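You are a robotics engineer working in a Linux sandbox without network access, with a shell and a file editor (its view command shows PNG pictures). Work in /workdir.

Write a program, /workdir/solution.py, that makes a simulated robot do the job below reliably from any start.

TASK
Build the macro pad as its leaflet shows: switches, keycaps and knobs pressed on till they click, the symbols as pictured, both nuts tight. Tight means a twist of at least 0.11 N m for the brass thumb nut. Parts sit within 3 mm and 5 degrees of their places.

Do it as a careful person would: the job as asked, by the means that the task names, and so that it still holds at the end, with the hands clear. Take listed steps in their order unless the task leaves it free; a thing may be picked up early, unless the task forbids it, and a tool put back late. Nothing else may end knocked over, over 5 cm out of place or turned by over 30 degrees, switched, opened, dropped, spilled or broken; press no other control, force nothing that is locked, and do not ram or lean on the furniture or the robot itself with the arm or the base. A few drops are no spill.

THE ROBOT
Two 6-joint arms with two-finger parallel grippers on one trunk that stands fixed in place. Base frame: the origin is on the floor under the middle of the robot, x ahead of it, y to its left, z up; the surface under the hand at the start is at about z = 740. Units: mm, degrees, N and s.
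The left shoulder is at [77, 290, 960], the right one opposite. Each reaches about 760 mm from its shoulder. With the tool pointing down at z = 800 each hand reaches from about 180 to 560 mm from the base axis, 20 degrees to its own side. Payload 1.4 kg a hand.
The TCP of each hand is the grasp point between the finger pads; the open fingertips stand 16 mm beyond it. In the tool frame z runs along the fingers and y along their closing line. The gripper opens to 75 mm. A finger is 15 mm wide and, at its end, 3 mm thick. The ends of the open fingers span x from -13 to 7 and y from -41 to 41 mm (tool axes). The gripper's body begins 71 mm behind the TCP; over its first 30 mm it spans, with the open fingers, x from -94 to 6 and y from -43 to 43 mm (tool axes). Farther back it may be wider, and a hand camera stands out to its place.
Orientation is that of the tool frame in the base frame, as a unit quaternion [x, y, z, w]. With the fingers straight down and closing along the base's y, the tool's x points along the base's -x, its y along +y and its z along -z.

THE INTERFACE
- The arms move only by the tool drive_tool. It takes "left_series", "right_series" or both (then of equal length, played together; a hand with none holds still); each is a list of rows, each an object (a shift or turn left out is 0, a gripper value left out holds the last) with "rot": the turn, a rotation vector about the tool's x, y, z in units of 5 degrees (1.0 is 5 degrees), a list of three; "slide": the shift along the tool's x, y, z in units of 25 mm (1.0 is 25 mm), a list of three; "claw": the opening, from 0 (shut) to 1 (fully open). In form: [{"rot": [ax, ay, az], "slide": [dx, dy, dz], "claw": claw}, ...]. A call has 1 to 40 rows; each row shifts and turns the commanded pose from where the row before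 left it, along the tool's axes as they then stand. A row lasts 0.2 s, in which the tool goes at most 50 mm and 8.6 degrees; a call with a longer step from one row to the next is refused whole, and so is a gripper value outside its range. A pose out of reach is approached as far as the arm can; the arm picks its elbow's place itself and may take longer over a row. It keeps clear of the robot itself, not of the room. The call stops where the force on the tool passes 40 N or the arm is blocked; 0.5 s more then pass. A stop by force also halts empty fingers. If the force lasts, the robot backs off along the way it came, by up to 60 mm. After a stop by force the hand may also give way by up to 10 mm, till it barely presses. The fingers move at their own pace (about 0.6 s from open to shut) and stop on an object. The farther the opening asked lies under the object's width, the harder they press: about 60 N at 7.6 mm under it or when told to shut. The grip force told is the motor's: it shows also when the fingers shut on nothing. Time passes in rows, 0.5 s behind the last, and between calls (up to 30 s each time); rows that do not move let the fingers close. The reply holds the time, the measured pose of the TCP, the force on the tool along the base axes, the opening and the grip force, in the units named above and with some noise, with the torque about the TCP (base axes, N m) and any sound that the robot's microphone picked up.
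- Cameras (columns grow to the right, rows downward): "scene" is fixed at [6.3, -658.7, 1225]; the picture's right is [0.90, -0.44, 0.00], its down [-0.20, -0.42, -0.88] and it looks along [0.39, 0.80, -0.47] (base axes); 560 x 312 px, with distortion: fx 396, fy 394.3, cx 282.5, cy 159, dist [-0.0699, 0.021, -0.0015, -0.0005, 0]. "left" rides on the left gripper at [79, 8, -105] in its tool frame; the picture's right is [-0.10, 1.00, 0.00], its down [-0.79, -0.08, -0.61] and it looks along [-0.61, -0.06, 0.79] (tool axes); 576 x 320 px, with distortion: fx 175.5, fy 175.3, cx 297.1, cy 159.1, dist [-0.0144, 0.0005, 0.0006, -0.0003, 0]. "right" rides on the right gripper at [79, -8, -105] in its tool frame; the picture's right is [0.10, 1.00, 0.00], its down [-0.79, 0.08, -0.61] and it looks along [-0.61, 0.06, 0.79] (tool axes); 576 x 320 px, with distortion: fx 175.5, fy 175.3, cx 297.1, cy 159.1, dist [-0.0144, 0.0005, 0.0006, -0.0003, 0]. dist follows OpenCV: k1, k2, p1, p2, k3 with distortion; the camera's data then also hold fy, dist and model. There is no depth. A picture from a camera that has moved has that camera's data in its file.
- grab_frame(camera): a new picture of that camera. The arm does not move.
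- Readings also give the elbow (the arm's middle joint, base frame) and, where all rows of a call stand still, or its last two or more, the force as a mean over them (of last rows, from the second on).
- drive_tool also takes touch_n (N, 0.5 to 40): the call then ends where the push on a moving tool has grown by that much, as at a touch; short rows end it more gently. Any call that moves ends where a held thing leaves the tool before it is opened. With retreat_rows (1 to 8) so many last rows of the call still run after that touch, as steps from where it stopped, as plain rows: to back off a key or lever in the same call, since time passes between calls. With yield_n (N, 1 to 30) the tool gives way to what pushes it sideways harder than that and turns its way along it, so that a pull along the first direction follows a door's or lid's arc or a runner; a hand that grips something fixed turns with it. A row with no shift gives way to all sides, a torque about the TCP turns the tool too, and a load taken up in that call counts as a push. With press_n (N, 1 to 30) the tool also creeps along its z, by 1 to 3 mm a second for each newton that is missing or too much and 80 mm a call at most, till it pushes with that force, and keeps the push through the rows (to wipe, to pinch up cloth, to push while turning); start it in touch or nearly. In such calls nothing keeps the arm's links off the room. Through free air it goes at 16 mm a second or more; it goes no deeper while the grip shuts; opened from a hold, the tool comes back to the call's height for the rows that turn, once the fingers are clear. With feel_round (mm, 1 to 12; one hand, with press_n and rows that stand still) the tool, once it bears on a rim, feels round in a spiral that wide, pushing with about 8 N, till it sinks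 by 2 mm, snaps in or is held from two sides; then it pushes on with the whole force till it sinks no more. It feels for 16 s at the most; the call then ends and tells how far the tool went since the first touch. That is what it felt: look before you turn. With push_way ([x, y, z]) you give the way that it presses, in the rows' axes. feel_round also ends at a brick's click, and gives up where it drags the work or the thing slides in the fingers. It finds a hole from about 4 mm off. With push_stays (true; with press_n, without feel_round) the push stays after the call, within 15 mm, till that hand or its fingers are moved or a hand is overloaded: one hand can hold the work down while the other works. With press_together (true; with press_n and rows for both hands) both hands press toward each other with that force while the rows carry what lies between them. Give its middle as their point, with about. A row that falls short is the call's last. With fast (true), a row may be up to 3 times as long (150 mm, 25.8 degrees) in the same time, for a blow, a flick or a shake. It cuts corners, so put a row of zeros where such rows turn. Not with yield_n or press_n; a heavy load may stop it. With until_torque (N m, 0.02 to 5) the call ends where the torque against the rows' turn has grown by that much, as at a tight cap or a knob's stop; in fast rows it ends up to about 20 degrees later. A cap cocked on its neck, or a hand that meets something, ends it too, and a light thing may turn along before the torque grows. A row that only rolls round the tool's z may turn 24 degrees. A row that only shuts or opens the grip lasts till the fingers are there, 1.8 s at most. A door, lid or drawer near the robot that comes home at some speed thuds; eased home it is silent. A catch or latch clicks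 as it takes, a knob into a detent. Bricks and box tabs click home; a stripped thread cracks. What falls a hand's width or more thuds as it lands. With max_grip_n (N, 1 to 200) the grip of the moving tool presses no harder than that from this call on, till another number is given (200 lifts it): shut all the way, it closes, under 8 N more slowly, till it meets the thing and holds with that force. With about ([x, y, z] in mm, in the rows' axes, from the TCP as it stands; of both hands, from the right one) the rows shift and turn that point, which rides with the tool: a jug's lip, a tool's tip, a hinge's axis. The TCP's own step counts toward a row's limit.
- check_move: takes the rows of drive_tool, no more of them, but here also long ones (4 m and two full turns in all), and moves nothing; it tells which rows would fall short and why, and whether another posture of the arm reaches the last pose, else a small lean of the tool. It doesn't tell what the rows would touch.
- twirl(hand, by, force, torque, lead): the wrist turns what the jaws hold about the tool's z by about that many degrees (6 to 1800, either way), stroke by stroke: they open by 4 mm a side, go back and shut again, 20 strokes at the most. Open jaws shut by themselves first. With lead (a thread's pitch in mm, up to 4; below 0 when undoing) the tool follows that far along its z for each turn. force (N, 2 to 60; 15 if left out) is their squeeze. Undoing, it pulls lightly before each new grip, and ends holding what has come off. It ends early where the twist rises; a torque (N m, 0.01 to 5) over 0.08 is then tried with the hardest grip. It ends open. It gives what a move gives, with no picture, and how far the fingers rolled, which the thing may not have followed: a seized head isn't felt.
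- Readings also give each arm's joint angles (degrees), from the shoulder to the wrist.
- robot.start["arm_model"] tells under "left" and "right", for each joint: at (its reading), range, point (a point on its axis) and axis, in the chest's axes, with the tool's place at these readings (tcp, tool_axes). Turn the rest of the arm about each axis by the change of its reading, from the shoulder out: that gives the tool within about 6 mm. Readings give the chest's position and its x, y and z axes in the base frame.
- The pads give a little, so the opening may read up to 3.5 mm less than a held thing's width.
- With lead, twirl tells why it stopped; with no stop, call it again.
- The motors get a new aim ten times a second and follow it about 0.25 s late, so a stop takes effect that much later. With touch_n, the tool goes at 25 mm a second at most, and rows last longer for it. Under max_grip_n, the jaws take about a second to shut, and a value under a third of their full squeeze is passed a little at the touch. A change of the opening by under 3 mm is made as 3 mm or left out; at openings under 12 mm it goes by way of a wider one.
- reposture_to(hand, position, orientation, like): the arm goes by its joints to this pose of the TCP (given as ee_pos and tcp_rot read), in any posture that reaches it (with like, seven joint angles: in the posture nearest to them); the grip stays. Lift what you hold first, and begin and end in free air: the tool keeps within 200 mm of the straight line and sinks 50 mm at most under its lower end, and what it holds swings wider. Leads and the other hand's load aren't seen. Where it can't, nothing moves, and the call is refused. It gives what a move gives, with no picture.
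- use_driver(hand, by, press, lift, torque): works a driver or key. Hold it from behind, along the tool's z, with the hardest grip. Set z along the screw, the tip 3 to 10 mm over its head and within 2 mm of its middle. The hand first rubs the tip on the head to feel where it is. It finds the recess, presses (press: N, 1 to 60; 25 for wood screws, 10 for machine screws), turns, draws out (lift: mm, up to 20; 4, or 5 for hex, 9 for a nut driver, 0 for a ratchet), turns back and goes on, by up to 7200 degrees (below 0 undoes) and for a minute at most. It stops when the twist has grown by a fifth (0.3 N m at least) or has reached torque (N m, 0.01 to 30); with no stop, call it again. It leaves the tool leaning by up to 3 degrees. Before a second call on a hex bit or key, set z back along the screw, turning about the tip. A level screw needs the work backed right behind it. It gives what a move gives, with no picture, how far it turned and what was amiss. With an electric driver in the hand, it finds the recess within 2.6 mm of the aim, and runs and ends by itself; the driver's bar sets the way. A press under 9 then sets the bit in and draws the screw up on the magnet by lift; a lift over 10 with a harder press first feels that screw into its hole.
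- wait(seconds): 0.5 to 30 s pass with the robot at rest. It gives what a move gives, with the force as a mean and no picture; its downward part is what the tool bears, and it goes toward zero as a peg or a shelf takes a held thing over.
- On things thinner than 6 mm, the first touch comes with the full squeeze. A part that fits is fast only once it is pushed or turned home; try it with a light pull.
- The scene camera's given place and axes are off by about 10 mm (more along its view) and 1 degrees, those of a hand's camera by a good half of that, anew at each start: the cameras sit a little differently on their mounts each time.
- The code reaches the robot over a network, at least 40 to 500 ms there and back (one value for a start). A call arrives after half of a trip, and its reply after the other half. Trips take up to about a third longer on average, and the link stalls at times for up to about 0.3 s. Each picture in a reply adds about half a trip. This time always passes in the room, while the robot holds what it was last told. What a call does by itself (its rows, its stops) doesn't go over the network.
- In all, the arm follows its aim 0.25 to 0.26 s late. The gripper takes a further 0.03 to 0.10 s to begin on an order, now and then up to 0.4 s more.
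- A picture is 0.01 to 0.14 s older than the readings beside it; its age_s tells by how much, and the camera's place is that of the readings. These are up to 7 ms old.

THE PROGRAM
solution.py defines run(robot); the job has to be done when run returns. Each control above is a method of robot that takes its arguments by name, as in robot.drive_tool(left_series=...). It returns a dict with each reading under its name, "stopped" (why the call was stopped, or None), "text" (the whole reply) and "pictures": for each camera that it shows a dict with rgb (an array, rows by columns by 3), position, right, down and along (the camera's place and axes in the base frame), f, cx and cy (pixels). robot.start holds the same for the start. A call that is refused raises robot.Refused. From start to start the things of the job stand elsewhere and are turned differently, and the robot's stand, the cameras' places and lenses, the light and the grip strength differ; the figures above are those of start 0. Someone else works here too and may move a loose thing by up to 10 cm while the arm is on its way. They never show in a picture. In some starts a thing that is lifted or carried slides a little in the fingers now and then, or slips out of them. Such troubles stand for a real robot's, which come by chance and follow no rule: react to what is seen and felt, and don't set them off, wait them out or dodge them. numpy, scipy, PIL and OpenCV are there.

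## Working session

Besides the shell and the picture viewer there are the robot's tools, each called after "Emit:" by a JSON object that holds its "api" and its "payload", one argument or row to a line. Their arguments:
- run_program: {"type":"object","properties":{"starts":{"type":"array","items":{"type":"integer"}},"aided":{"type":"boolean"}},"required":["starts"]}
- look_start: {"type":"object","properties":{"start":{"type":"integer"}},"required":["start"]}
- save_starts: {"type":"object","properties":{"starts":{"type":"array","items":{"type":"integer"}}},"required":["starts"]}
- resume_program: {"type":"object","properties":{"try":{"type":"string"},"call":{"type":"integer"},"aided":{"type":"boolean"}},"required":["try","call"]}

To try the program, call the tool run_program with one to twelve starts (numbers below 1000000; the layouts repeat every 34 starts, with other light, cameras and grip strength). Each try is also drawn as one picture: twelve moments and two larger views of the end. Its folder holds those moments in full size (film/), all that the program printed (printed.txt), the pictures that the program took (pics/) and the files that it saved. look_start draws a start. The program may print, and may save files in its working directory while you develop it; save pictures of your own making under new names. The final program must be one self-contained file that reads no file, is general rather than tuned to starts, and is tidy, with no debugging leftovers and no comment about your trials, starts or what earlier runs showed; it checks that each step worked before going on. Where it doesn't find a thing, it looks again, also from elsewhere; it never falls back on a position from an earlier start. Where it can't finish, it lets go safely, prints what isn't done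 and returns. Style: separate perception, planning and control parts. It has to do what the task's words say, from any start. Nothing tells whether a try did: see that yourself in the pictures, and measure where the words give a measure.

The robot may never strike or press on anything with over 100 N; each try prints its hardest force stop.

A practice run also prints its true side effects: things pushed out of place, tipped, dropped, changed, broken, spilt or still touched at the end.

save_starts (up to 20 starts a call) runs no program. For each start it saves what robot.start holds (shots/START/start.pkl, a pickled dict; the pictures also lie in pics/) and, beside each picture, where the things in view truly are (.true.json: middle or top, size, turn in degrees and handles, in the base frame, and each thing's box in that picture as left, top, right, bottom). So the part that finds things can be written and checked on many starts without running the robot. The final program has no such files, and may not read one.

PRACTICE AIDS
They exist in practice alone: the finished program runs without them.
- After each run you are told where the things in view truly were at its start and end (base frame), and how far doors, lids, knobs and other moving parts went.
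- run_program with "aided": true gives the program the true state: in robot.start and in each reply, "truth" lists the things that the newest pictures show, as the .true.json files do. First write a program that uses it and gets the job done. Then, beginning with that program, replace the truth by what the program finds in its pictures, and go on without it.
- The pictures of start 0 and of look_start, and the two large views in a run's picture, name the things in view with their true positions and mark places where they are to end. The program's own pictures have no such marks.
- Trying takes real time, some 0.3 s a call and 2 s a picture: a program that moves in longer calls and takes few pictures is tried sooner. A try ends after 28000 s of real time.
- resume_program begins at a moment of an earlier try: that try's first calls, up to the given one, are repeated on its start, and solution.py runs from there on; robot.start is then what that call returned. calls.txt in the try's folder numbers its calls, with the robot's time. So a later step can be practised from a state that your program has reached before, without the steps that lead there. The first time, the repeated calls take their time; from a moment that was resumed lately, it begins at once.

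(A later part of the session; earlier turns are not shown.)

```bash
cd /workdir; cat src/g_planning.py
```

```text
# =============================================================================
# Planning: how to take a part, and where to put it down on the way
# =============================================================================
YAWS = np.arange(-180, 180, 15.0)
LEANS = np.array([-35, -25, -12, 0, 10, 20, 30, 38, 45.0])
DOWN = np.array([[tool_down(yaw, lean) for lean in LEANS] for yaw in YAWS])
HOVER = 22.0
REGRASP_COST = 9.0
BULK = np.vstack([corners(*piece) for piece in (PALM, SLIDEWAY, CAMERA, WRIST)])
OUTER = np.vstack([BULK, corners((-4, -41, 0), (7, 41, 16)), (0, 0, -270)])


def hand_points(opening):
    """Points on the hand's surface, close together near the fingertips, and the room that each needs."""
    points = []
    for z in (16, 13, 10, 7, 3, -1, -6, -12, -22, -35, -50):
        back, thick = (np.interp(-z, -FINGER[:, 0], FINGER[:, i]) for i in (1, 2))
        across = np.linspace(back, FINGER_FRONT, 5 if z > 0 else 6)
        points += [(x, side * (opening / 2 + t), z) for x in across for side in (-1, 1) for t in (0, thick)]
    points += [(x, y, -64) for x in np.linspace(-94, 8, 6) for y in np.linspace(-47, 47, 5)]
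    points = np.vstack([points, BULK])
    return points, np.clip(0.06 * (np.linalg.norm(points - (0, 0, FINGER_TIP), axis=1) - 20), 0, 7)


def outer_points(tools):
    """The corners of the hand in one pose or in each of a stack."""
    return OUTER @ np.swapaxes(tools[..., :3, :3], -1, -2) + tools[..., None, :3, 3]


class Leaflet:
    """The leaflet behind the board, a sheet that leans back from its foot. Till it has been seen,
    it is taken to stand close to the board."""

    def __init__(self):
        self.stand((BOARD[0] + 60, 0), 0)

    def stand(self, foot, yaw):
        width, height = LEAFLET
        self.pose = pose(rot_z(yaw) @ rot_y(LEAFLET_LEAN), (*foot, TABLE_Z))
        self.normal = -self.pose[:3, 0]
        self.sheet = box(self.pose, (-3, -width - 4, 0), (3, width + 4, height))
        self.solid = (*box(self.pose, (-2, -width - 6, -60), (150, width + 6, height + 5)), 0)

    def room(self, tools):
        return distance(outer_points(tools), self.solid).min(-1)


class Part:
    """A small part, the seat that it has been put in, if any, and whether it is `fast` there. One that is `lost`
    needs a new look. The `guesses` are what it might be: (merit, kind, pose), its own kind first."""

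    def __init__(self, guesses):
        (_, self.kind, self.pose), self.guesses = guesses[0], guesses
        self.seat, self.fast, self.lost, self.presses = None, False, False, 0
        self.votes = np.zeros(len(lookalikes(self.kind, self.pose)))

    @property
    def upright(self):
        return tilt_of(self.pose) < 10

    def vote(self, picture):
        """Weighs in one more picture which way the part faces. Tells whether that turned it."""
        ways = lookalikes(self.kind, self.pose)
        if len(ways) == 1 or len(ways) != len(self.votes):
            return False
        self.votes += picture_votes(picture, self.kind, self.pose)
        best = self.votes.argmax()
        self.pose, self.votes = ways[best], np.roll(self.votes, -best)
        return best != 0

    @property
    def legible(self):
        return (self.votes[0] - self.votes[1:] > 45).all()

    def solid(self):
        half = 6.5 if self.kind is SWITCH and self.seat else self.kind.width / 2
        return self.pose, np.array([half, half, self.kind.height / 2]), 1.5 if self.kind.period else half


class Seat:
    """A place on the case. The part's underside is at the height `mouth` as it enters and has found its way
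    once it is `sunk` lower. The `forces` press it down to `home`; a nut is screwed down instead."""
    SIZES = {"switch": (0.0, 1.1, -6.0, (15,)), "keycap": (9.8, 1.0, 7.0, (14, 22)),
             "nut": (STUD_HEIGHT, 1.7, FRAME_HEIGHT, ()), "knob": (SHAFT_HEIGHT, 0.9, 6.5, (12, 20, 28))}
    YAW = -90.0

    def __init__(self, case, kind, y):
        self.case, self.kind, self.y = case, kind, y
        self.mouth, self.sunk, self.home, self.forces = self.SIZES[kind.family]

    def at(self, height):
        return self.case.pose @ pose(rot_z(self.YAW), (0, self.y, height + self.kind.height / 2))

    def bears(self, part):
        return part.upright and np.linalg.norm((part.pose[:3, 3] - self.at(0)[:3, 3])[:2]) < 3.5


def distance(points, solid):
    """How far points lie outside a box whose upright edges are rounded."""
    T, half, radius = solid
    out = np.abs((points - T[:3, 3]) @ T[:3, :3]) - half
    for a, b, rounding in ((0, 1, radius), (0, 2, 0)):
        u, v = out[..., a] + rounding, out[..., b] + rounding
        out[..., a] = np.hypot(np.maximum(u, 0), np.maximum(v, 0)) + np.minimum(np.maximum(u, v), 0) - rounding
    return out[..., 0]


def clearance(tools, opening, solids, care=1.0):
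    """The spare room between the hand and the table or these solids, for each of a stack of tool poses."""
    local, room = hand_points(opening)
    room = care * room
    points = local @ tools[:, :3, :3].transpose(0, 2, 1) + tools[:, None, :3, 3]
    least = (points[..., 2] - TABLE_Z - room).min(1)
    for solid in solids:
        T, half, _ = solid
        near = np.linalg.norm(points[..., :2] - T[:2, 3], axis=-1) < np.linalg.norm(half) + 15
        near &= points[..., 2] < T[2, 3] + np.abs(T[2, :3]) @ half + 15
        gaps = np.full(near.shape, 15.0)
        gaps[near] = distance(points[near], solid)
        least = np.minimum(least, (gaps - room).min(1))
    return least


def room_cost(room):
    return np.where(room > -0.5, np.maximum(2.5 - room, 0) ** 2, np.inf)


def reach_cost(arm, tools, hover=HOVER, ease=16.0):
    """A stretched arm is unsteady: the cost grows as the joints' margin falls under `ease`."""
    above = tools.copy()
    above[..., 2, 3] += hover
    margin = np.minimum(arm.margin(tools), arm.margin(above) + 3)
    return np.where(margin > 1, (np.maximum(ease - margin, 0) / 5) ** 2, np.inf) + arm.crowding(tools)


def lean_cost(leans):
    """The more the hand leans, the flatter the camera looks at the work."""
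    return np.where(leans > 0, leans / 14 + (np.maximum(leans - 28, 0) / 8) ** 2, -leans / 9)


def tool_poses(R, middles, offset):
    """Tool poses of orientations R that have a part's middle at this offset; stacks are broadcast."""
    places = middles - (R @ np.asarray(offset, float)[..., None])[..., 0]
    T = np.zeros(places.shape[:-1] + (4, 4))
    T[..., :3, :3], T[..., :3, 3], T[..., 3, 3] = R, places, 1
    return T


def pad_point(lean):
    """Where a part's middle should lie between the finger pads: near the lowest corner of a leaning hand."""
    return np.stack(np.broadcast_arrays(1.5 + 2.5 * np.clip(np.divide(lean, 20), -1.4, 1), 0.0, 13.0), -1)


def square_yaws(kind, R):
    """The yaws of the tool at which the fingers close squarely on the part's sides."""
    if not kind.period and abs(R[2, 2]) > 0.97:
        return YAWS
    normals = R.T[:2] if kind.period else [unit(np.cross(UP, R[:, 2]))]
    return np.array([wrap(np.degrees(np.arctan2(-n[0], n[1])) + half) for n in normals if abs(n[2]) < 0.5
                     for half in (0, 180)])


def squared(kind, R):
    """The part's orientation in the tool frame once the fingers have pressed its sides flat."""
    normal = max(R.T[:2], key=lambda n: abs(n[1])) if kind.period else unit(np.eye(3)[1] - R[1, 2] * R[:, 2])
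    return exp_rot(np.cross(normal * np.sign(normal[1]), (0, 1, 0))) @ R


def free_spots(solids):
    """Places on the mat, off the case's way, where a part may be put down, and a cost for the cramped ones."""
    spots = np.array([(x, y, 8) for x in np.arange(-96, 97, 24.0) for y in np.arange(-275, 276, 25.0)])
    spots = spots[~inside(spots, (90, 160), (CASE_X, 0))]
    room = np.min([distance(spots, solid) for solid in solids[1:]], axis=0)
    return spots[room > 21], 0.1 * np.maximum(45 - room[room > 21], 0)


def free_spot(arm, solids):
    """A pose of the tool, as it leans now, in which it sets the held part down on a free place."""
    spots, cramped = free_spots(solids)
    axes = np.array([rot_z(yaw) @ arm.tool[:3, :3] for yaw in YAWS])
    tools = tool_poses(axes, spots[:, None], arm.hold[:3, 3])
    costs = reach_cost(arm, tools) + cramped[:, None] + np.linalg.norm(spots - arm.tool[:3, 3], axis=1)[:, None] / 200
    tools, costs = tools.reshape(-1, 4, 4), costs.ravel()
    best = np.argsort(costs)[:60]
    return tools[best[(costs[best] + np.minimum(room_cost(clearance(tools[best], 28, solids[1:])), 50)).argmin()]]


class Grip:
    """One way to take a part: the arm, the tool's pose and the part's pose in the tool frame."""

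    def __init__(self, arm, part, tool, yaw, lean, opening, square, cost):
        self.arm, self.tool, self.yaw, self.lean = arm, tool, yaw, lean
        self.opening, self.square, self.cost = opening, square, cost
        self.hold = inverse(tool) @ part.pose
        if square:
            self.hold[:3, :3] = squared(part.kind, self.hold[:3, :3])


class Planner:
    """Chooses the next pick of a part, and either its seat or a free spot on the mat to take it to.
    After failures, `whim` adds chance to the costs, so that other ways get their turn."""
    SHIFTS = [((0, 0, 0), 0.0), ((0, 0, 1.4), 0.7), ((-2.5, 0, 0.5), 2.0), ((2.5, 0, 0.5), 2.0),
              ((2.5, 0, 3.5), 9.0)]
    GAPS = [(5.0, 0.0), (3.0, 1.5), (1.8, 4.0)]

    def __init__(self, arms, solids, part, seat, whim):
        self.arms, self.solids, self.part, self.kind, self.seat = arms, solids, part, part.kind, seat
        self.whim = whim
        self.grips = list(self._grips(1.0, YAWS)) or list(self._grips(0.3, np.arange(-180, 180, 5.0)))
        self.entries = [self._entry_costs(arm) for arm in arms]

    def _grips(self, care, yaws):
        R, middle = self.part.pose[:3, :3], self.part.pose[:3, 3]
        true_yaws = square_yaws(self.kind, R)
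        others = [yaw for yaw in yaws if np.abs(wrap(true_yaws - yaw)).min(initial=90) > 10]
        if abs(R[2, 2]) < 0.97:
            others += list(wrap(true_yaws + 90))
        for i, yaw in enumerate(np.r_[true_yaws, others]):
            square = i < len(true_yaws)
            skew = abs(wrap(true_yaws - yaw, 90)).min(initial=20)
            leans = LEANS if square else LEANS[2:]
            width = np.ptp(self.kind.points @ (R.T @ tool_down(yaw)[:, 1]))
            axes = np.array([tool_down(yaw, lean) for lean in leans])
            offsets = pad_point(leans * (R[2, 2] > 0.97 or not square))[:, None] + [shift for shift, _ in self.SHIFTS]
            shallow = np.where(leans, 2.0, 1.2) * (self.kind is SWITCH and self.part.upright)
            tools = tool_poses(axes[:, None], middle + np.outer(shallow, UP)[:, None], offsets)
            flat = tools.reshape(-1, 4, 4)
            reach = [reach_cost(arm, tools) for arm in self.arms]
            if not np.isfinite(reach).any():
                continue
            shut = clearance(flat, width, self.solids, care)
            costs = np.array([room_cost(np.minimum(clearance(flat, width + 2 * gap, self.solids, care), shut)) + extra
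                              for gap, extra in self.GAPS]).reshape(len(self.GAPS), *tools.shape[:2])
            costs += np.array([extra for _, extra in self.SHIFTS]) + skew / 6
            for arm, arm_cost in zip(self.arms, reach):
                for j, lean in enumerate(leans):
                    total = costs[:, j] + arm_cost[j]
                    gap, shift = np.unravel_index(total.argmin(), total.shape)
                    if np.isfinite(total.min()):
                        yield Grip(arm, self.part, tools[j, shift], yaw, lean, width + 2 * self.GAPS[gap][0], square,
                                   total.min() + self.whim())

    def _entry_costs(self, arm):
        """The cost of fitting the part, for each yaw (from the case's) and lean of the tool."""
        entry = self.seat.at(self.seat.mouth)
        tools = tool_poses(self.seat.case.pose[:3, :3] @ DOWN, entry[:3, 3], pad_point(LEANS))
        cost = reach_cost(arm, tools, 12, 23) + lean_cost(LEANS)
        possible = np.isfinite(cost)
        tools[..., 2, 3] -= 3
        room = clearance(tools[possible], self.kind.width + 2, self.solids)
        cost[possible] += np.where(room > -2.5, np.maximum(2 - room, 0), np.inf)
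        return cost + self.whim(cost.shape)

    def _fits(self, spin):
        """The yaws, as indices, at which a tool that is turned by `spin` from the part can fit it."""
        if not self.kind.period:
            return np.arange(len(YAWS))
        return np.flatnonzero(np.abs(wrap(YAWS - spin - self.seat.YAW, self.kind.period)) < 7.6)

    def _entry(self, arm, R, yaw, lean):
        """The least cost, and the yaw for it, of fitting an upright part of orientation R from this grip."""
        fits = self._fits(yaw - yaw_of(R))
        costs = self.entries[self.arms.index(arm)][fits, np.searchsorted(LEANS, lean)]
        return costs.min(), YAWS[fits[costs.argmin()]]

    def direct(self):
        """The best way straight to the seat: (cost, grip, yaw of the tool there)."""
        ways = [(np.inf, None, None)]
        for grip in self.grips if self.part.upright else []:
            if grip.square:
                cost, yaw = self._entry(grip.arm, self.part.pose, grip.yaw, grip.lean)
                ways.append((grip.cost + cost, grip, yaw))
        return min(ways, key=lambda way: way[0])

    def _landing(self, R):
        """The tilt in which a part let go in this orientation comes to rest, and the risk that it does not."""
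        tilt = tilt_of(R)
        rest = min(self.kind.rests, key=lambda rest: abs(rest - tilt) - 6 * (rest == 0))
        return rest, ((rest - tilt) / 11) ** 2 + 8 * (abs(rest - tilt) > 33)

    def _next_grips(self, R):
        """For a part at rest in orientation R: (arm's index, yaw, lean's index, cost of what is then left)."""
        tilt = tilt_of(R)
        for yaw in square_yaws(self.kind, R):
            for j, lean in enumerate(LEANS):
                for i, arm in enumerate(self.arms):
                    if tilt < 1:
                        left = self._entry(arm, R, yaw, lean)[0]
                    else:
                        turned = [tool_down(0, end) @ tool_down(yaw, lean).T @ R for end in LEANS[[0, -1]]]
                        left = min(REGRASP_COST * (1.5 + 1.5 * np.ceil(rest / 110) + 3 * (rest > tilt - 20)) + risk
                                   for rest, risk in map(self._landing, turned))
                    if np.isfinite(left):
                        yield i, yaw, j, left

    def staged(self):
        """The best way to a spot on the mat that brings the part nearer to its seat: (cost, grip, tool's pose)."""
        spots, cramped = free_spots(self.solids)
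        tools = tool_poses(DOWN, spots[:, None, None], pad_point(0))
        reach = np.array([reach_cost(arm, tools) for arm in self.arms])
        prospects, ways = {}, []
        for grip in self.grips:
            for j, lean in enumerate(LEANS):
                R = tool_down(0, lean) @ grip.hold[:3, :3]
                rest, risk = self._landing(R)
                if lean != grip.lean and (self.part.upright or not grip.square):
                    continue
                if tilt_of(R) % 180 > 0.1:
                    R = turn(unit(np.cross(UP, R[:, 2])), np.radians(rest - tilt_of(R))) @ R
                yaws = np.r_[square_yaws(self.kind, R)[:1], yaw_of(R) * bool(self.kind.period)]
                key = rest, *np.rint(wrap(yaws) / 15), *np.rint(R[:, 2])
                if key not in prospects:
                    prospects[key] = np.full(reach.shape[1:3], np.inf)
                    for i, yaw, k, left in self._next_grips(R):
                        costs = np.roll(reach[i, :, :, k], -round(yaw / 15), axis=1) + left
                        prospects[key] = np.minimum(prospects[key], costs)
                costs = reach[self.arms.index(grip.arm), :, :, j] + prospects[key]
                costs = costs + cramped[:, None] + np.linalg.norm(spots - self.part.pose[:3, 3], axis=1)[:, None] / 300
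                costs += grip.cost + risk + REGRASP_COST + abs(lean) / 40
                for best in np.argsort(costs, axis=None)[:6 + 400 // len(self.grips)]:
                    spot, yaw = np.unravel_index(best, costs.shape)
                    ways.append((costs[spot, yaw], grip, spots[spot], DOWN[yaw, j]))
        best = np.inf, None, None
        for cost, grip, spot, axes in sorted(ways, key=lambda way: way[0]):
            if cost >= best[0]:
                break
            tool = resting(self.kind, axes @ grip.hold[:3, :3], spot) @ inverse(grip.hold)
            tool[2, 3] += max(0, 1.2 - apply(tool, hand_points(0)[0])[:, 2].min())
            cost += room_cost(clearance(tool[None], grip.opening, self.solids[1:]) - 1)[0]
            best = min(best, (cost, grip, tool), key=lambda way: way[0])
        return best


SIGHTS = [(rot_y(-23) @ UP, 0.0), (rot_y(-6) @ UP, 3.0)]   # lines from the camera clear of the fingers; their cost
LOOK_OPENING = 20.0


def best_view(arms, solids, point, distances, others, whim):
    """The arm and the tool's pose for a picture of the point, from another side than these pictures."""
    ways = []
    for arm, (rank, far), (sight, extra) in product(arms, enumerate(distances), SIGHTS):
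        tools = tool_poses(DOWN[:, 2:].reshape(-1, 3, 3), point, arm.model.mount[:3, 3] + far * sight)
        rays = tools[:, :3, :3] @ sight
        cost = reach_cost(arm, tools, 0) + 2 * arm.crowding(tools) + whim(len(tools))
        cost += extra + 2 * rank + 3 * arm.parked + ((np.degrees(np.arccos(-rays[:, 2])) - 35) / 14) ** 2
        cost += tools[:, :2, 0] @ (np.clip(point[:2], -BOARD + 60, BOARD - 60) - point[:2]) / 60
        for other in others:
            cost += 8 * np.exp(-((rays - unit(point - other.eye)) ** 2).sum(1) / 0.5 ** 2)
        cost += 10 * behind(point - 3 * UP, point - far * rays, [solid[:2] for solid in solids])
        cost[(tools[:, 2] @ (FINGER_FRONT, 0, FINGER_TIP, 1)) < point[2] + 17.5] = np.inf
        ways += [(value, arm, tool) for value, tool in zip(cost, tools) if np.isfinite(value)]
    for _, arm, tool in sorted(ways, key=lambda way: way[0]):
        if arm.leaflet.room(tool) > 20 and clearance(tool[None], LOOK_OPENING, solids)[0] > 7:
            return arm, tool
    return None, None


def best_grasp(arms, solids, places, yaws, opening, offset, whim):
    """The cheapest way to have a point of the hand at each of these poses in turn: (cost, arm, yaw, lean)."""
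    leans = LEANS[3:8]
    axes = np.array([[tool_down(yaw, lean) for lean in leans] for yaw in yaws])
    tools = np.array([T @ tool_poses(axes, np.zeros(3), offset) for T in places])
    room = room_cost(clearance(tools[0].reshape(-1, 4, 4), opening, solids)).reshape(axes.shape[:2])
    costs = np.array([reach_cost(arm, tools, 15, 23).sum(0) + room + lean_cost(leans) for arm in arms])
    costs += whim(costs.shape)
    arm, yaw, lean = np.unravel_index(costs.argmin(), costs.shape)
    return costs.min(), arms[arm], yaws[yaw], leans[lean]


def fingertip(lean):
    """The lowest point of the shut fingers."""
    return np.array([1.5 + 5.5 * np.sign(lean), 0, FINGER_TIP])


def nut_tool(middle, yaw, lean):
    """The tool's pose for turning a nut by its knurled rim."""
    return tool_poses(tool_down(yaw, lean), middle + 2 * UP, pad_point(lean) - 1.5 * UP)


def best_stroke(arms, solids, middle):
    """The longest easy stroke round a nut: the arm, the tool's lean and its yaws, clockwise."""
    yaws, ways = np.arange(200, -201, -5.0), []
    for lean in LEANS[3:7]:
        tools = np.array([nut_tool(middle, yaw, lean) for yaw in yaws])
        free = clearance(tools, NUT.width + 9, solids) > 0
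        for arm in arms:
            easy = np.r_[False, free & (arm.margin(tools) > 9) & (arm.crowding(tools) < 4), False]
            for first, last in np.flatnonzero(np.diff(easy)).reshape(-1, 2):
                spare = max(0, last - first - (25 if lean else 37)) // 2
                stroke = yaws[first + spare:last - spare]
                ways.append((np.ptp(stroke) - 2 * lean + spare, arm, lean, stroke))
    return max(ways, key=lambda way: way[0], default=(0, None, 0, []))[1:]
```

```bash
cd /workdir; cat src/d_parts.py; cat /tmp/a.py; cat dev/dbg.py
```

```text
# =============================================================================
# Perception: the small parts, by drawing them and comparing with the pictures
# =============================================================================
def mat_colour(picture):
    """The mat's colour in this picture, by which all other colours are measured; the usual one if it shows none."""
    if picture.light is None:
        spots = np.array([(x, y, 0) for x in (-105, -100, -12, 98, 106) for y in range(-280, 281, 10)]
                         + [(x, y, 0) for x in range(-80, 81, 20) for y in (-280, -180, -150, 150, 180, 280)], float)
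        uv = picture.project(spots)
        clear = picture.shows(uv[None])[0] & (picture.local(spots)[:, 2] > 30)
        clear &= ~behind(picture.eye, spots + 0.5 * UP, picture.scenery)
        picture.light = np.median(picture.sample(uv[None, clear])[0], 0) if clear.sum() > 10 else picture.usual_light
    return picture.light


def shades(colours, reference):
    """Colours against a reference, as redness, blueness and brightness."""
    red, green, blue = np.moveaxis(np.log((colours + 6) / (reference + 6)), -1, 0)
    return np.stack([red - green, blue - green, (red + green + blue) / 3], -1)


def oddness(pictures, kind, middle):
    """How badly the colour round this point suits a kind of part, in squared deviations."""
    core = middle + np.array(np.meshgrid(*[(-4, -2, 0, 2, 4)] * 2, (-3, 0, 3))).reshape(3, -1).T
    seen = np.vstack([shades(p.sample(p.project(core)[None])[0], mat_colour(p)) for p in pictures])
    mean, deviation = LOOKS[kind.name]
    return (((np.median(seen, 0) - mean) / deviation) ** 2).sum()


def smoothing(count, sigma):
    weights = np.exp(-0.5 * ((np.arange(count)[:, None] - np.arange(count)) / sigma) ** 2)
    return (weights / weights.sum(1, keepdims=True)).astype(np.float32)


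class Patch:
    """The piece of a picture round a part. Each face of the part may take a colour of its own, near that of
    its material, and each face of the known things round it any; slow changes, such as shadows, count little."""
    FINE, NOISE, FIRM, KEEP = 3, 0.07, 0.001, 0.15

    def __init__(self, picture, middle, radius=17.0):
        self.picture, self.middle = picture, np.array(middle, float)
        ball = picture.project(middle + radius * np.vstack([np.eye(3), -np.eye(3), unit(corners([-1] * 3, [1] * 3))]))
        self.low = np.floor(ball.min(0))
        self.size = tuple(np.clip(np.ceil(ball.max(0)) - self.low + 1, 8, 80).astype(int)[::-1])
        height, width = self.size
        self.uv = self.low + np.stack(np.meshgrid(np.arange(width), np.arange(height)), -1)
        self.valid = picture.shows(self.uv).astype(np.float32)
        self.pixel = (np.arange(height * self.FINE)[:, None] // self.FINE * width
                      + np.arange(width * self.FINE) // self.FINE).ravel()
        self.blur, self.wide = ([smoothing(n, sigma) for n in self.size] for sigma in (picture.blur, 2.0))
        self.norm = (1 - self.KEEP) / (self.wide[0] @ self.valid @ self.wide[1].T + 1e-6)
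        self.light = mat_colour(picture).astype(np.float32)
        self.seen = self._detail(self._cut(np.zeros((1, 2)))[0])
        self.backdrop, self.screen = self._scenery()
        self.plain = self._paint(KINDS[0], self.backdrop)[0]

    def _cut(self, shifts):
        """The patch at each of these shifts: shifts by colours by rows by columns."""
        uv = (self.uv + shifts[:, None, None]).reshape(-1, self.size[1], 2)
        return np.moveaxis((self.picture.sample(uv) / self.light).reshape(len(shifts), *self.size, 3), -1, 1)

    def _detail(self, layers):
        layers = layers * self.valid
        layers = layers - self.wide[0] @ layers @ self.wide[1].T * self.norm * self.valid
        return layers.reshape(*layers.shape[:-2], -1)

    def _fine(self, points):
        """Where these points fall on the fine grid, in sixteenths."""
        uv = (self.picture.project(points) - self.low + 0.5) * self.FINE - 0.5
        return np.rint(np.clip(uv, -999, 999) * 16).astype(np.int32)

    def _scenery(self):
        """Labels for the faces of the known things, and where those stand in front of the part."""
        labels, screen = np.zeros((2, *np.multiply(self.size, self.FINE)), np.uint8)
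        label = Kind.LABELS
        for T, half in self.picture.scenery:
            middle, eye = apply(inverse(T), [self.middle, self.picture.eye])
            near = np.array([np.maximum(middle - 60, -half), np.minimum(middle + 60, half)])
            apart = np.abs(middle) > half
            in_front = apart.any() and (np.sign(middle) * eye < half)[apart].all()
            for axis in np.flatnonzero((np.abs(eye) > half) & (near[0] <= near[1]).all()):
                face, label = near.copy(), label - 1
                face[:, axis] = np.sign(eye[axis]) * half[axis]
                outline = cv2.convexHull(self._fine(apply(T, corners(*face))))
                cv2.fillConvexPoly(labels, outline, label, shift=4)
                if in_front:
                    cv2.fillConvexPoly(screen, outline, 255, shift=4)
        return labels, screen

    def _labels(self, kind, T, alone=False):
        eye = (self.picture.eye - T[:3, 3]) @ T[:3, :3]
        faces = np.flatnonzero(((eye - kind.middles) * kind.normals).sum(1) > 0)
        uv = self._fine(apply(T, kind.points))
        labels = np.zeros_like(self.backdrop) if alone else self.backdrop.copy()
        for i in faces[np.argsort(-np.abs(kind.middles[faces, 2] - eye[2]))]:
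            cv2.fillConvexPoly(labels, uv[kind.spans[i]], kind.labels[i], shift=4)
        return labels if alone else cv2.copyTo(self.backdrop, self.screen, labels)

    def _layers(self, kind, labels):
        """The labels in view, the detail that each adds to the picture and how firm its colour is."""
        labels = labels.ravel()
        used = np.flatnonzero(np.bincount(labels))
        index = np.zeros(used[-1] + 1, int)
        index[used] = np.arange(len(used))
        cover = np.bincount(index[labels] * self.valid.size + self.pixel, minlength=len(used) * self.valid.size)
        cover = cover.astype(np.float32).reshape(-1, *self.size) / self.FINE ** 2
        firm = kind.firmness[used] * (self.FIRM * ((cover * self.valid).sum((1, 2)) + 2))[:, None, None]
        return used, self._detail(self.blur[0] @ cover @ self.blur[1].T), firm

    @staticmethod
    def _normal(weighted, layers, firm):
        normal = np.einsum("ij,kl->ikjl", weighted @ layers.T, np.eye(3))
        each = np.arange(len(layers))
        normal[each, :, each, :] += firm
        return normal.reshape(3 * len(layers), -1)

    def scanner(self, places):
        """A function that tells, for a part at each of these places, how much of the detail it explains."""
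        stack = self._detail(self._cut(self.picture.project(places) - self.picture.project(self.middle)))
        energy = (stack ** 2).sum((1, 2)).mean()
        plain = (stack @ self._detail(self.valid)) ** 2 / ((self._detail(self.valid) ** 2).sum() + 1e-6)

        def scan(kind, R):
            T = pose(R, self.middle + (kind.depth(R) - 8) * UP)
            used, layers, firm = self._layers(kind, self._labels(kind, T, alone=True))
            pull = np.einsum("ikl,il->ik", firm, kind.colours[used])
            match = (stack.reshape(-1, layers.shape[1]) @ layers.T).reshape(len(places), 3, -1)
            match = (match.transpose(0, 2, 1) + pull).reshape(len(places), -1)
            explained = (match.T * np.linalg.solve(self._normal(layers, layers, firm), match.T)).sum(0)
            return (explained - (pull * kind.colours[used]).sum() - plain.sum(1)) / np.sqrt(energy + 1e-6)

        return scan

    def _paint(self, kind, labels):
        """Finds the best colours for these labels, and what is then left unexplained."""
        used, layers, firm = self._layers(kind, labels)
        usual, weight, lit = kind.colours[used], np.ones(self.valid.size, np.float32), 1.0
        pull = np.einsum("ikl,il->ik", firm, usual)
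        for _ in range(2):
            weighted = layers * weight
            match = weighted @ self.seen.T + lit * pull
            colours = np.linalg.solve(self._normal(weighted, layers, firm), match.ravel()).reshape(-1, 3)
            lit = np.clip((pull * colours).sum() / (pull * usual).sum(), self.picture.shade, 1)
            rest = self.seen - colours.T.astype(np.float32) @ layers
            weight = 1 / (1 + (rest ** 2).sum(0) / self.NOISE ** 2)
        odd = colours - lit * usual
        palette = kind.colours.astype(np.float32)
        palette[used] = colours
        cost = np.einsum("ik,ikl,il", odd, firm, odd) / self.NOISE ** 2 - np.log(weight).sum()
        return cost, (palette, layers, rest, weight)

    def explain(self, kind, T):
        """What a part in this pose gains over no part at all."""
        cost, state = self._paint(kind, self._labels(kind, T))
        return self.plain - cost, state

    def draw(self, kind, T, palette):
        image = cv2.resize(palette.take(self._labels(kind, T), 0), self.size[::-1], interpolation=cv2.INTER_AREA)
        return self.blur[0] @ np.moveaxis(image, -1, 0) @ self.blur[1].T

    def slope(self, kind, pairs, state):
        """Normal equations for steps from the first toward the second pose of each pair."""
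        palette, layers, rest, weight = state
        J = self._detail(np.array([self.draw(kind, b, palette) - self.draw(kind, a, palette) for a, b in pairs])) / 2
        weighted = layers * weight
        J = J - J @ weighted.T @ np.linalg.inv(weighted @ layers.T + 3 * np.eye(len(layers), dtype=np.float32)) @ layers
        pull = (J * weight).reshape(len(J), -1) / self.NOISE ** 2
        return pull @ J.reshape(len(J), -1).T, pull @ rest.ravel()


def fit_part(patches, kind, T, moves, limits, rounds=5):
    """Refines a part's pose by the nudges `moves`, each about as often as its limit says at the most.
    Returns what the part explains of the patches, and the pose."""
    def judge(x):
        found = [patch.explain(kind, nudged(T, x @ moves)) for patch in patches]
        return sum(gain for gain, _ in found) - ((x / limits) ** 2).sum(), x, [state for _, state in found]

    gain, x, states = judge(np.zeros(len(moves)))
    for _ in range(rounds):
        pairs = [(nudged(T, x @ moves - move), nudged(T, x @ moves + move)) for move in moves]
        normal, pull = np.diag(0.2 + 1.0 / limits ** 2), -x / limits ** 2
        for patch, state in zip(patches, states):
            more = patch.slope(kind, pairs, state)
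            normal, pull = normal + more[0], pull + more[1]
        step = np.linalg.solve(normal, pull)
        trials = (judge(x + stride * step) for stride in (2.5, 1))
        better = next((trial for trial in trials if trial[0] > gain), None)
        if better is None:
            break
        gain, x, states = better
    return gain, nudged(T, x @ moves)


def freedoms(kind, T, tipping=True, slack=(4.0, 4.0, 1.0), slack_deg=8.0):
    """The nudges (0.4 mm or 2.5 degrees) that a part standing or lying about may take, and their limits."""
    axes = list(T[:3, :2].T) * bool(tipping) + [T[:3, 2]] * bool(kind.period)
    moves = [np.r_[0.4 * axis, 0, 0, 0] for axis in np.eye(3)] + [np.r_[0, 0, 0, np.radians(2.5) * a] for a in axes]
    return np.array(moves), np.r_[np.divide(slack, 0.4), [slack_deg / 2.5] * len(axes)]


def resting(kind, R, xy, floor=ground):
    return pose(R, np.r_[xy[:2], floor(xy) + kind.depth(R)])


def scan_kinds(pictures, kinds, xy, reach, floor):
    """For every kind and attitude the best place round xy: (score, kind, pose), the best first."""
    steps = np.arange(-reach, reach + 0.1, 1.5)
    places = np.array([(xy[0] + x, xy[1] + y, 8) for x in steps for y in steps if np.hypot(x, y) < reach + 1])
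    places[:, 2] += floor(places)
    middle = np.r_[xy[:2], floor(xy) + 8]
    scanners = [Patch(picture, middle).scanner(places) for picture in pictures]
    found = []
    for kind in kinds:
        for R in kind.attitudes():
            scores = sum(scan(kind, R) for scan in scanners)
            found.append((scores.max(), kind, resting(kind, R, places[scores.argmax()], floor)))
    return sorted(found, key=lambda entry: -entry[0])


def same_way(kind, A, B):
    """Whether two poses of a part differ too little to be told apart by a rough search."""
    turned = wrap(yaw_of(inverse(A) @ B), kind.period) if kind.period and tilt_of(A) < 1 else 0
    return A[:3, 2] @ B[:3, 2] > 0.85 and abs(turned) < 40


def likely_kinds(pictures, kinds, middle):
    """The kinds whose colour is seen at or near this point."""
    near = middle + np.array([(0, 0, 0), (4, 0, 0), (-4, 0, 0), (0, 4, 0), (0, -4, 0)])
    odd = np.array([min(oddness(pictures, kind, point) for point in near) for kind in kinds])
    return [kind for kind, value in zip(kinds, odd) if value < odd.min() + 22]


def recognise(pictures, kinds, xy, reach=9.0, floor=ground):
    """What lies round xy, and how: (merit for each picture, kind, pose), the best first."""
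    kinds = likely_kinds(pictures, kinds, np.r_[xy[:2], floor(xy) + 8])
    rough = []
    for rank, (_, kind, T) in enumerate(scan_kinds(pictures, kinds, xy, reach, floor)):
        rivals = [U for other, U in rough if other is kind]
        first = not any((tilt_of(U) < 1) == (tilt_of(T) < 1) for U in rivals)
        if not any(same_way(kind, T, U) for U in rivals) and (len(rough) < 4 or first and rank < 60):
            rough.append((kind, T))
    patches = [Patch(picture, rough[0][1][:3, 3], 19) for picture in pictures]

    def judge(kind, T, rounds):
        tipped = 1 < tilt_of(T) < 179
        gain, T = fit_part(patches, kind, T, *freedoms(kind, T, tipped, (4.0, 4.0, 3.0 if tipped else 1.0)), rounds)
        gain = min(gain / len(patches), 3 * np.median([patch.explain(kind, T)[0] for patch in patches]))
        return gain - 6 * min(oddness(pictures, kind, T[:3, 3]), 40) - 8 * (tilt_of(T) > 1), kind, T

    found = sorted((judge(kind, T, 2) for kind, T in rough), key=lambda entry: -entry[0])
    found = [judge(kind, T, 4) if merit > 0.7 * found[0][0] else (merit, kind, T) for merit, kind, T in found]
    return sorted(found, key=lambda entry: -entry[0])


def slid(picture, kind, T, slack=1.0):
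    """What a part explains of one picture, and its pose, when it may only slide on the level."""
    moves = np.c_[0.4 * np.eye(3)[:2], np.zeros((2, 3))]
    return fit_part([Patch(picture, T[:3, 3])], kind, T, moves, np.full(2, slack / 0.4), 4)


def seen_height(pictures, seat):
    """The height of a part's underside as the pictures show it, or None if it is not upright in its seat."""
    kind = seat.kind
    patches = [Patch(picture, seat.at((seat.home + seat.mouth) / 2)[:3, 3], 21) for picture in pictures]

    def explained(T):
        return np.mean([patch.explain(kind, T)[0] for patch in patches])

    T = max((seat.at(height) for height in np.arange(seat.home, seat.mouth + 0.5)), key=explained)
    T = fit_part(patches, kind, T, np.c_[0.4 * np.eye(3), np.zeros((3, 3))], np.array([0.7, 0.7, 5.0]))[1]
    level = T[2, 3] - kind.height / 2
    _, _, rival = recognise(pictures, [kind], T[:3, 3], 4.5, lambda xy: np.full(xy.shape[:-1], level))[0]
    astray = tilt_of(rival) > 15 or np.linalg.norm((rival[:3, 3] - T[:3, 3])[:2]) > 3
    log("   height", explained(T), explained(rival), T[:3, 3] - seat.at(0)[:3, 3], rival, pictures)
    if explained(T) > 50 and not (astray and explained(rival) > 1.3 * explained(T) + 30):
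        return T[2, 3] - seat.at(0)[2, 3]
    return None


def lookalikes(kind, T):
    """A pose and those easily taken for it: a keycap's at each quarter turn, a round part's end for end."""
    if kind.family == "keycap" and tilt_of(T) < 10:
        return [T @ pose(rot_z(90 * quarter)) for quarter in range(4)]
    if not kind.period:
        return [T, shifted(T @ pose(rot_x(180)), T[:3, 2] * (4, 4, 0) * (kind is NUT))]
    return [T]


def picture_votes(picture, kind, T):
    """How well each of the lookalikes suits the picture; one picture's say is limited."""
    gains = np.array([slid(picture, kind, U)[0] for U in lookalikes(kind, slid(picture, kind, T)[1])])
    return np.maximum(gains - gains.max(), -40)
import sys;sys.path.insert(0,'/workdir/dev')
from dbg import *
n,job,steps,origin=pickle.load(open('/workdir/runs/047_start18/1119.ck','rb'))
c=job.cell
for p in c.loose(): print(p.kind.name,p.pose[:3,3],yaw_of(p.pose),tilt_of(p.pose))
print('leaflet',c.leaflet.pose[:3,3],yaw_of(c.leaflet.pose))
p=c.loose(KEYCAPS[0])[0];pl=job.planner(p);print(len(pl.grips))
for a in c.arms:
  for lean in (20,30,38,45,52,60):
    Y=np.arange(-90,91,15.);T=tool_poses(np.array([tool_down(y,lean) for y in Y]),p.pose[:3,3],pad_point(lean))
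    print(a.hand,lean,a.margin(T).round(),clearance(T,28,c.solids(p),.3).round())
import lib,traceback
from lib import *
class Counter:
    def __init__(s,robot,n=0): s.r=robot;s.n=n;s.start=robot.start;s.Refused=robot.Refused;s.limit=10**9;s.end=time.time()+4200
    def __getattr__(s,k):
        if k.startswith('__'): raise AttributeError(k)
        def f(**a):
            s.n+=1
            if s.n>s.limit or time.time()>s.end: s.limit=10**9;s.end+=300;raise TimeoutError('limit')
            return getattr(s.r,k)(**a)
        return f
def notes(r): return [l for l in r['text'].split('\n') if l and not l.startswith(('left_','right_','chest','truth','clock')) and 'joints allow' not in l]
def a2(x,d=1): return '['+' '.join(f'{v:.{d}f}' for v in np.ravel(x))+']'
class Log:
    def __init__(s,robot,job,origin):
        s.robot,s.job,s.origin=robot,job,origin;s.F=open('log.txt','a');s.truth=[];s.P=open('pics.pk','ab');s.t0=time.time();s.last=None;s.clock=0
        snap=Cell.snap
        def snap2(c,arm):
            p=snap(c,arm);p.n=robot.n;p.truth=s.truth;p.meta=dict(n=robot.n,hand=arm.hand,opening=arm.opening,hold=arm.hold if arm.held else None,mount=arm.model.mount,K=p.K,dist=p.dist);s.flush();s.last=p;return p
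        Cell.snap=snap2
        play0=Arm.play;s.M=open('moves.pk','ab')
        def play2(a,aims,opening=None,**o):
            q0,a0=a.q,a.aim;r=play0(a,aims,opening,**o)
            pickle.dump(dict(n=robot.n,hand=a.hand,q0=q0,a0=a0,aims=np.array(aims)[-12:],q=a.q,stopped=r,by=sys._getframe(1).f_code.co_name,held=a.held is not None,band=a.band(a.q),force=a.force,z=a.tool[2,3]),s.M);s.M.flush();return r
        Arm.play=play2
    def flush(s):
        p=s.last
        if p is not None: pickle.dump(dict(p.meta,pose=p.pose,truth=p.truth,case=s.job.cell.case.pose,frame=s.job.cell.frame.pose,located=getattr(p,'located',None)),s.P);s.P.flush();s.last=None
    def near(s,xyz,names=('switch','nut','keycap','knob','frame')):
        L=[t for t in s.truth if any(k in t['name'] for k in names)]
        if not L: return ''
        t=min(L,key=lambda t:np.linalg.norm(t['p']-xyz))
        return f"<{t['name'].replace('key switch','sw').replace('brass thumb ','').replace('encoder ','').replace(' keycap','')} {a2(t['p'],0)} y{t['yaw']:.0f} t{t['tilt']}>" if np.linalg.norm(t['p']-xyz)<30 else '<->'
    def fmt(s,x):
        if isinstance(x,(bool,np.bool_)): return str(int(x))
        if isinstance(x,(float,np.floating)): return f'{x:.2f}' if abs(x)<10 else f'{x:.1f}' if abs(x)<100 else f'{x:.0f}'
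        if isinstance(x,np.ndarray):
            if x.shape==(4,4): return f'{a2(x[:3,3])}y{yaw_of(x):.0f}t{tilt_of(x):.0f}'
            if x.shape==(6,): return a2(x[:3])+a2(np.degrees(x[3:]) if np.abs(x[3:]).max()<.3 else x[3:])
            return a2(x,2 if np.abs(x).max(initial=0)<.5 else 1)
        if isinstance(x,Picture): return f'#{x.n}'+('' if getattr(x,'located',1) else '!')
        if isinstance(x,Part): return f'{x.kind.name} {s.fmt(x.pose)}'
        if isinstance(x,Grip): return f'({x.arm.hand} y{x.yaw:.0f} l{x.lean:.0f} o{x.opening:.0f} sq{int(x.square)} c{x.cost:.1f})'
        if isinstance(x,(list,tuple)): return '('+' '.join(s.fmt(v) for v in x)+')'
        return str(x)
    def __call__(s,tag,*w):
        more=''
        if tag=='reply':
            s.clock=w[1]['clock'];w=notes(w[1])
            if not w: return
        elif tag=='frame':
            s.truth=[dict(t,p=np.array(t['centre'])-s.origin) for t in w[1].get('truth',[])] if s.origin is not None else [];return
        elif tag=='locate':
            if w[0] and all(f>=.45*n or n<40 for f,n in w[1]) and np.abs(w[2][:3]).max()<2.5: return
        elif tag=='spots': w=[(round(a,1),b[:2].astype(int).tolist()) for a,b in w[0]][:24]
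        elif tag in('inspect','hover'): more=s.near(w[4][:3,3])
        elif tag in('peck','pressed','gauge','top','seen','stroke','closed','put','framed','deeper'):
            a=[a for a in s.job.cell.arms if not a.parked][0];more=s.near(apply(a.tool,(1.5,0,13 if tag!='seen' else 30)))+' case'+a2(s.job.cell.case.pose[:2,3])+f'{yaw_of(s.job.cell.case.pose):.1f}'
        elif tag=='DONE': more=f'clock {s.clock:.0f} real {time.time()-s.t0:.0f} cpu {time.process_time():.0f}'
        print(s.robot.n,tag,*[s.fmt(x) for x in w],more,flush=True,file=s.F)
def attach(job,robot):
    for o in [job,job.cell]+job.cell.arms: o.robot=robot
def play(robot,select=None,prepare=None,resume=None,go_on=True,limit=2600):
    S=int(os.getcwd().split('start')[-1].split('_')[0]) if 'start' in os.getcwd() else -1
    if resume:
        n,job,steps,origin=pickle.load(open(resume,'rb'));robot=Counter(robot,n);attach(job,robot)
    else:
        robot=Counter(robot);job=Job(robot);steps=job.steps();fr=[t for t in robot.start.get('truth',[]) if 'frame' in t['name']]
        origin=np.array(fr[0]['centre'])+[60,0,-13] if fr else None
    robot.limit=limit;L=lib.log=Log(robot,job,origin);L('origin',origin);failed=[]
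    if select: steps=select(S,steps,job)
    if prepare: prepare(S,job,L)
    while steps and robot.n<limit:
        attach(job,None);P,job.scout.pictures=job.scout.pictures,[]
        pickle.dump((robot.n,job,steps,origin),open(f'{robot.n:04d}.ck','wb'));attach(job,robot);job.scout.pictures=P
        name,step=steps.pop(0)
        try: ok=job.persist(step)
        except Exception as e:
            print(repr(e));L('CRASH',''.join(traceback.format_exc().splitlines(True)[-12:]));failed.append(name);break
        L('DONE' if ok else 'FAILED',name)
        if not ok:
            failed.append(name)
            if not go_on or len(failed)>1: break
    job.persist(job.withdraw);L.flush();print('failed',failed,'left',len(steps),'calls',robot.n)
def flip_all(job):
    job.refresh();P=[p for p in job.cell.loose() if not p.upright]
    if not P: return True
    job.move_one_of(P);return False
```

```bash
cd /workdir; export OMP_NUM_THREADS=1 OPENBLAS_NUM_THREADS=1; sed -i 's/p=c.loose(KEYCAPS\[0\])\[0\]/p=[q for q in c.loose() if "white" in q.kind.name][0]/' /tmp/a.py; python /tmp/a.py; grep -n -E "surplus|stock|plan drag|plan move|DONE|FAILED" runs/047_start18/log.txt | cut -c1-260 | head -60
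```

```text
knob [-144.6   -64.59   -3.4 ] 0.0 0.0
knob [-140.7  -312.84   -3.4 ] 0.0 0.0
yellow keycap [  12.14 -328.88   -5.44] -178.11189176116366 0.0
blue keycap [  83.97 -280.92    6.7 ] 111.18060345821812 8.537736462515939e-07
white keycap [155.61 -34.78  -5.65] 49.33778828711136 0.0
leaflet [231. -26. -12.] -1.4
0
left 20 [-68. -68. -68. -68. -68. -68. -68. -68. -68. -68. -68. -68. -68.] [3. 3. 3. 3. 3. 3. 3. 3. 3. 3. 3. 3. 3.]
left 30 [-68. -68. -68. -66. -64. -66. -68. -68. -68. -68. -68. -68. -68.] [2. 2. 2. 2. 2. 2. 2. 2. 2. 2. 2. 2. 2.]
left 38 [-68. -66. -55. -49. -47. -49. -54. -65. -68. -68. -68. -68. -68.] [ 2.  2.  2. -5. -9. -9. -9. -9. -9. -9.  2.  2.  2.]
left 45 [-68. -56. -43. -36. -33. -35. -42. -54. -68. -68. -68. -68. -68.] [ 2.  0.  0. -5. -5. -5. -5. -5. -5. -5.  0.  0.  2.]
left 52 [-68. -47. -33. -24. -22. -24. -31. -45. -65. -68. -68. -68. -68.] [-5. -5. -5. -9. -9. -9. -8. -9. -8. -5. -5. -5. -5.]
left 60 [-61. -37. -22. -14.  -7. -13. -21. -36. -58. -68. -68. -68. -68.] [-25. -25. -25. -25. -25. -25. -25. -25. -25. -25. -25. -25. -25.]
right 20 [-69. -69. -69. -69. -65. -61. -58. -57. -57. -59. -62. -66. -69.] [3. 3. 3. 3. 3. 3. 3. 3. 3. 3. 3. 3. 3.]
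right 30 [-69. -69. -69. -61. -51. -43. -38. -35. -35. -38. -44. -52. -63.] [2. 2. 2. 2. 2. 2. 2. 2. 2. 2. 2. 2. 2.]
right 38 [-69. -69. -69. -55. -41. -30. -23. -19. -20. -24. -31. -43. -58.] [ 2.  2.  2. -5. -9. -9. -9. -9. -9. -9.  2.  2.  2.]
right 45 [-69. -69. -69. -51. -32. -19.  -1.  12.  11. -12. -21. -35. -54.] [ 2.  0.  0. -5. -5. -5. -5. -5. -5. -5.  0.  0.  2.]
right 52 [-69. -69. -69. -47. -25.   2.  24.  31.  30.  22. -12. -28. -51.] [-5. -5. -5. -9. -9. -9. -8. -9. -8. -5. -5. -5. -5.]
right 60 [-69. -69. -69. -42. -18.  23.  38.  43.  43.  36.  20. -21. -47.] [-25. -25. -25. -25. -25. -25. -25. -25. -25. -25. -25. -25. -25.]
14:20 DONE finding the board clock 43 real 28 cpu 5
24:96 surplus knob [149.7 -37.2 -3.4]y0t0 () 
37:137 surplus knob [-98.8 119.9 10.9]y178t91 () 
39:141 surplus knob [-98.7 -102.2 10.8]y179t91 () 
44:192 surplus knob [150.0 -37.2 -3.4]y0t180 () 
48:246 surplus knob [-74.1 -143.6 11.8]y92t89 () 
55:267 stock (knob [-144.6 -64.6 -3.4]y0t0 green keycap [-103.9 -192.0 6.6]y61t0 knob [-140.7 -312.8 -3.4]y0t0 yellow keycap [12.1 -328.9 -5.4]y-178t0 blue keycap [84.0 -280.9 6.7]y111t0 red keycap [174.9 -286.7 -5.5]y-43t0 switch [2.2 178.2 8.0]y64t0 switch [
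56:267 DONE finding the parts clock 897 real 988 cpu 255
57:267 plan drag 0 [17.0 118.2 19.9] 2.21 left -60.0 30.0 
69:291 plan drag 1 [17.0 -117.4 20.0] 1.43 right 0.00 20.0 
82:320 DONE drawing the case nearer clock 996 real 1091 cpu 256
96:369 DONE switch 1 clock 1070 real 1173 cpu 264
115:413 DONE switch 2 clock 1146 real 1267 cpu 271
129:455 DONE switch 3 clock 1209 real 1341 cpu 275
147:513 DONE switch 4 clock 1304 real 1448 cpu 279
165:561 DONE switch 5 clock 1374 real 1544 cpu 282
185:592 DONE the frame clock 1424 real 1603 cpu 283
245:738 DONE nut 1 clock 1823 real 2081 cpu 291
246:738 plan move nut [-10.7 348.7 -4.9]y0t0 (left y-90 l0 o27 sq1 c0.0) [-73.1 23.9 20.1]y45t180 
311:952 DONE nut 2 clock 2312 real 2567 cpu 300
312:952 plan move red keycap [174.9 -286.7 -5.5]y-43t0 (right y30 l45 o32 sq0 c2.9) [89.9 -223.4 18.4]y165t135 
336:1044 DONE the red keycap clock 2465 real 2724 cpu 308
337:1044 plan move green keycap [-103.9 -192.0 6.6]y61t0 (right y61 l0 o28 sq1 c0.0) [-94.7 -175.8 19.4]y150t180 
357:1119 DONE the green keycap clock 2574 real 2813 cpu 312
370:1130 FAILED the white keycap 
384:1170 DONE the yellow keycap clock 2664 real 2873 cpu 322
398:1209 DONE the blue keycap clock 2730 real 2919 cpu 324
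412:1241 DONE knob 1 clock 2785 real 2965 cpu 329
426:1272 DONE knob 2 clock 2837 real 3003 cpu 332
```

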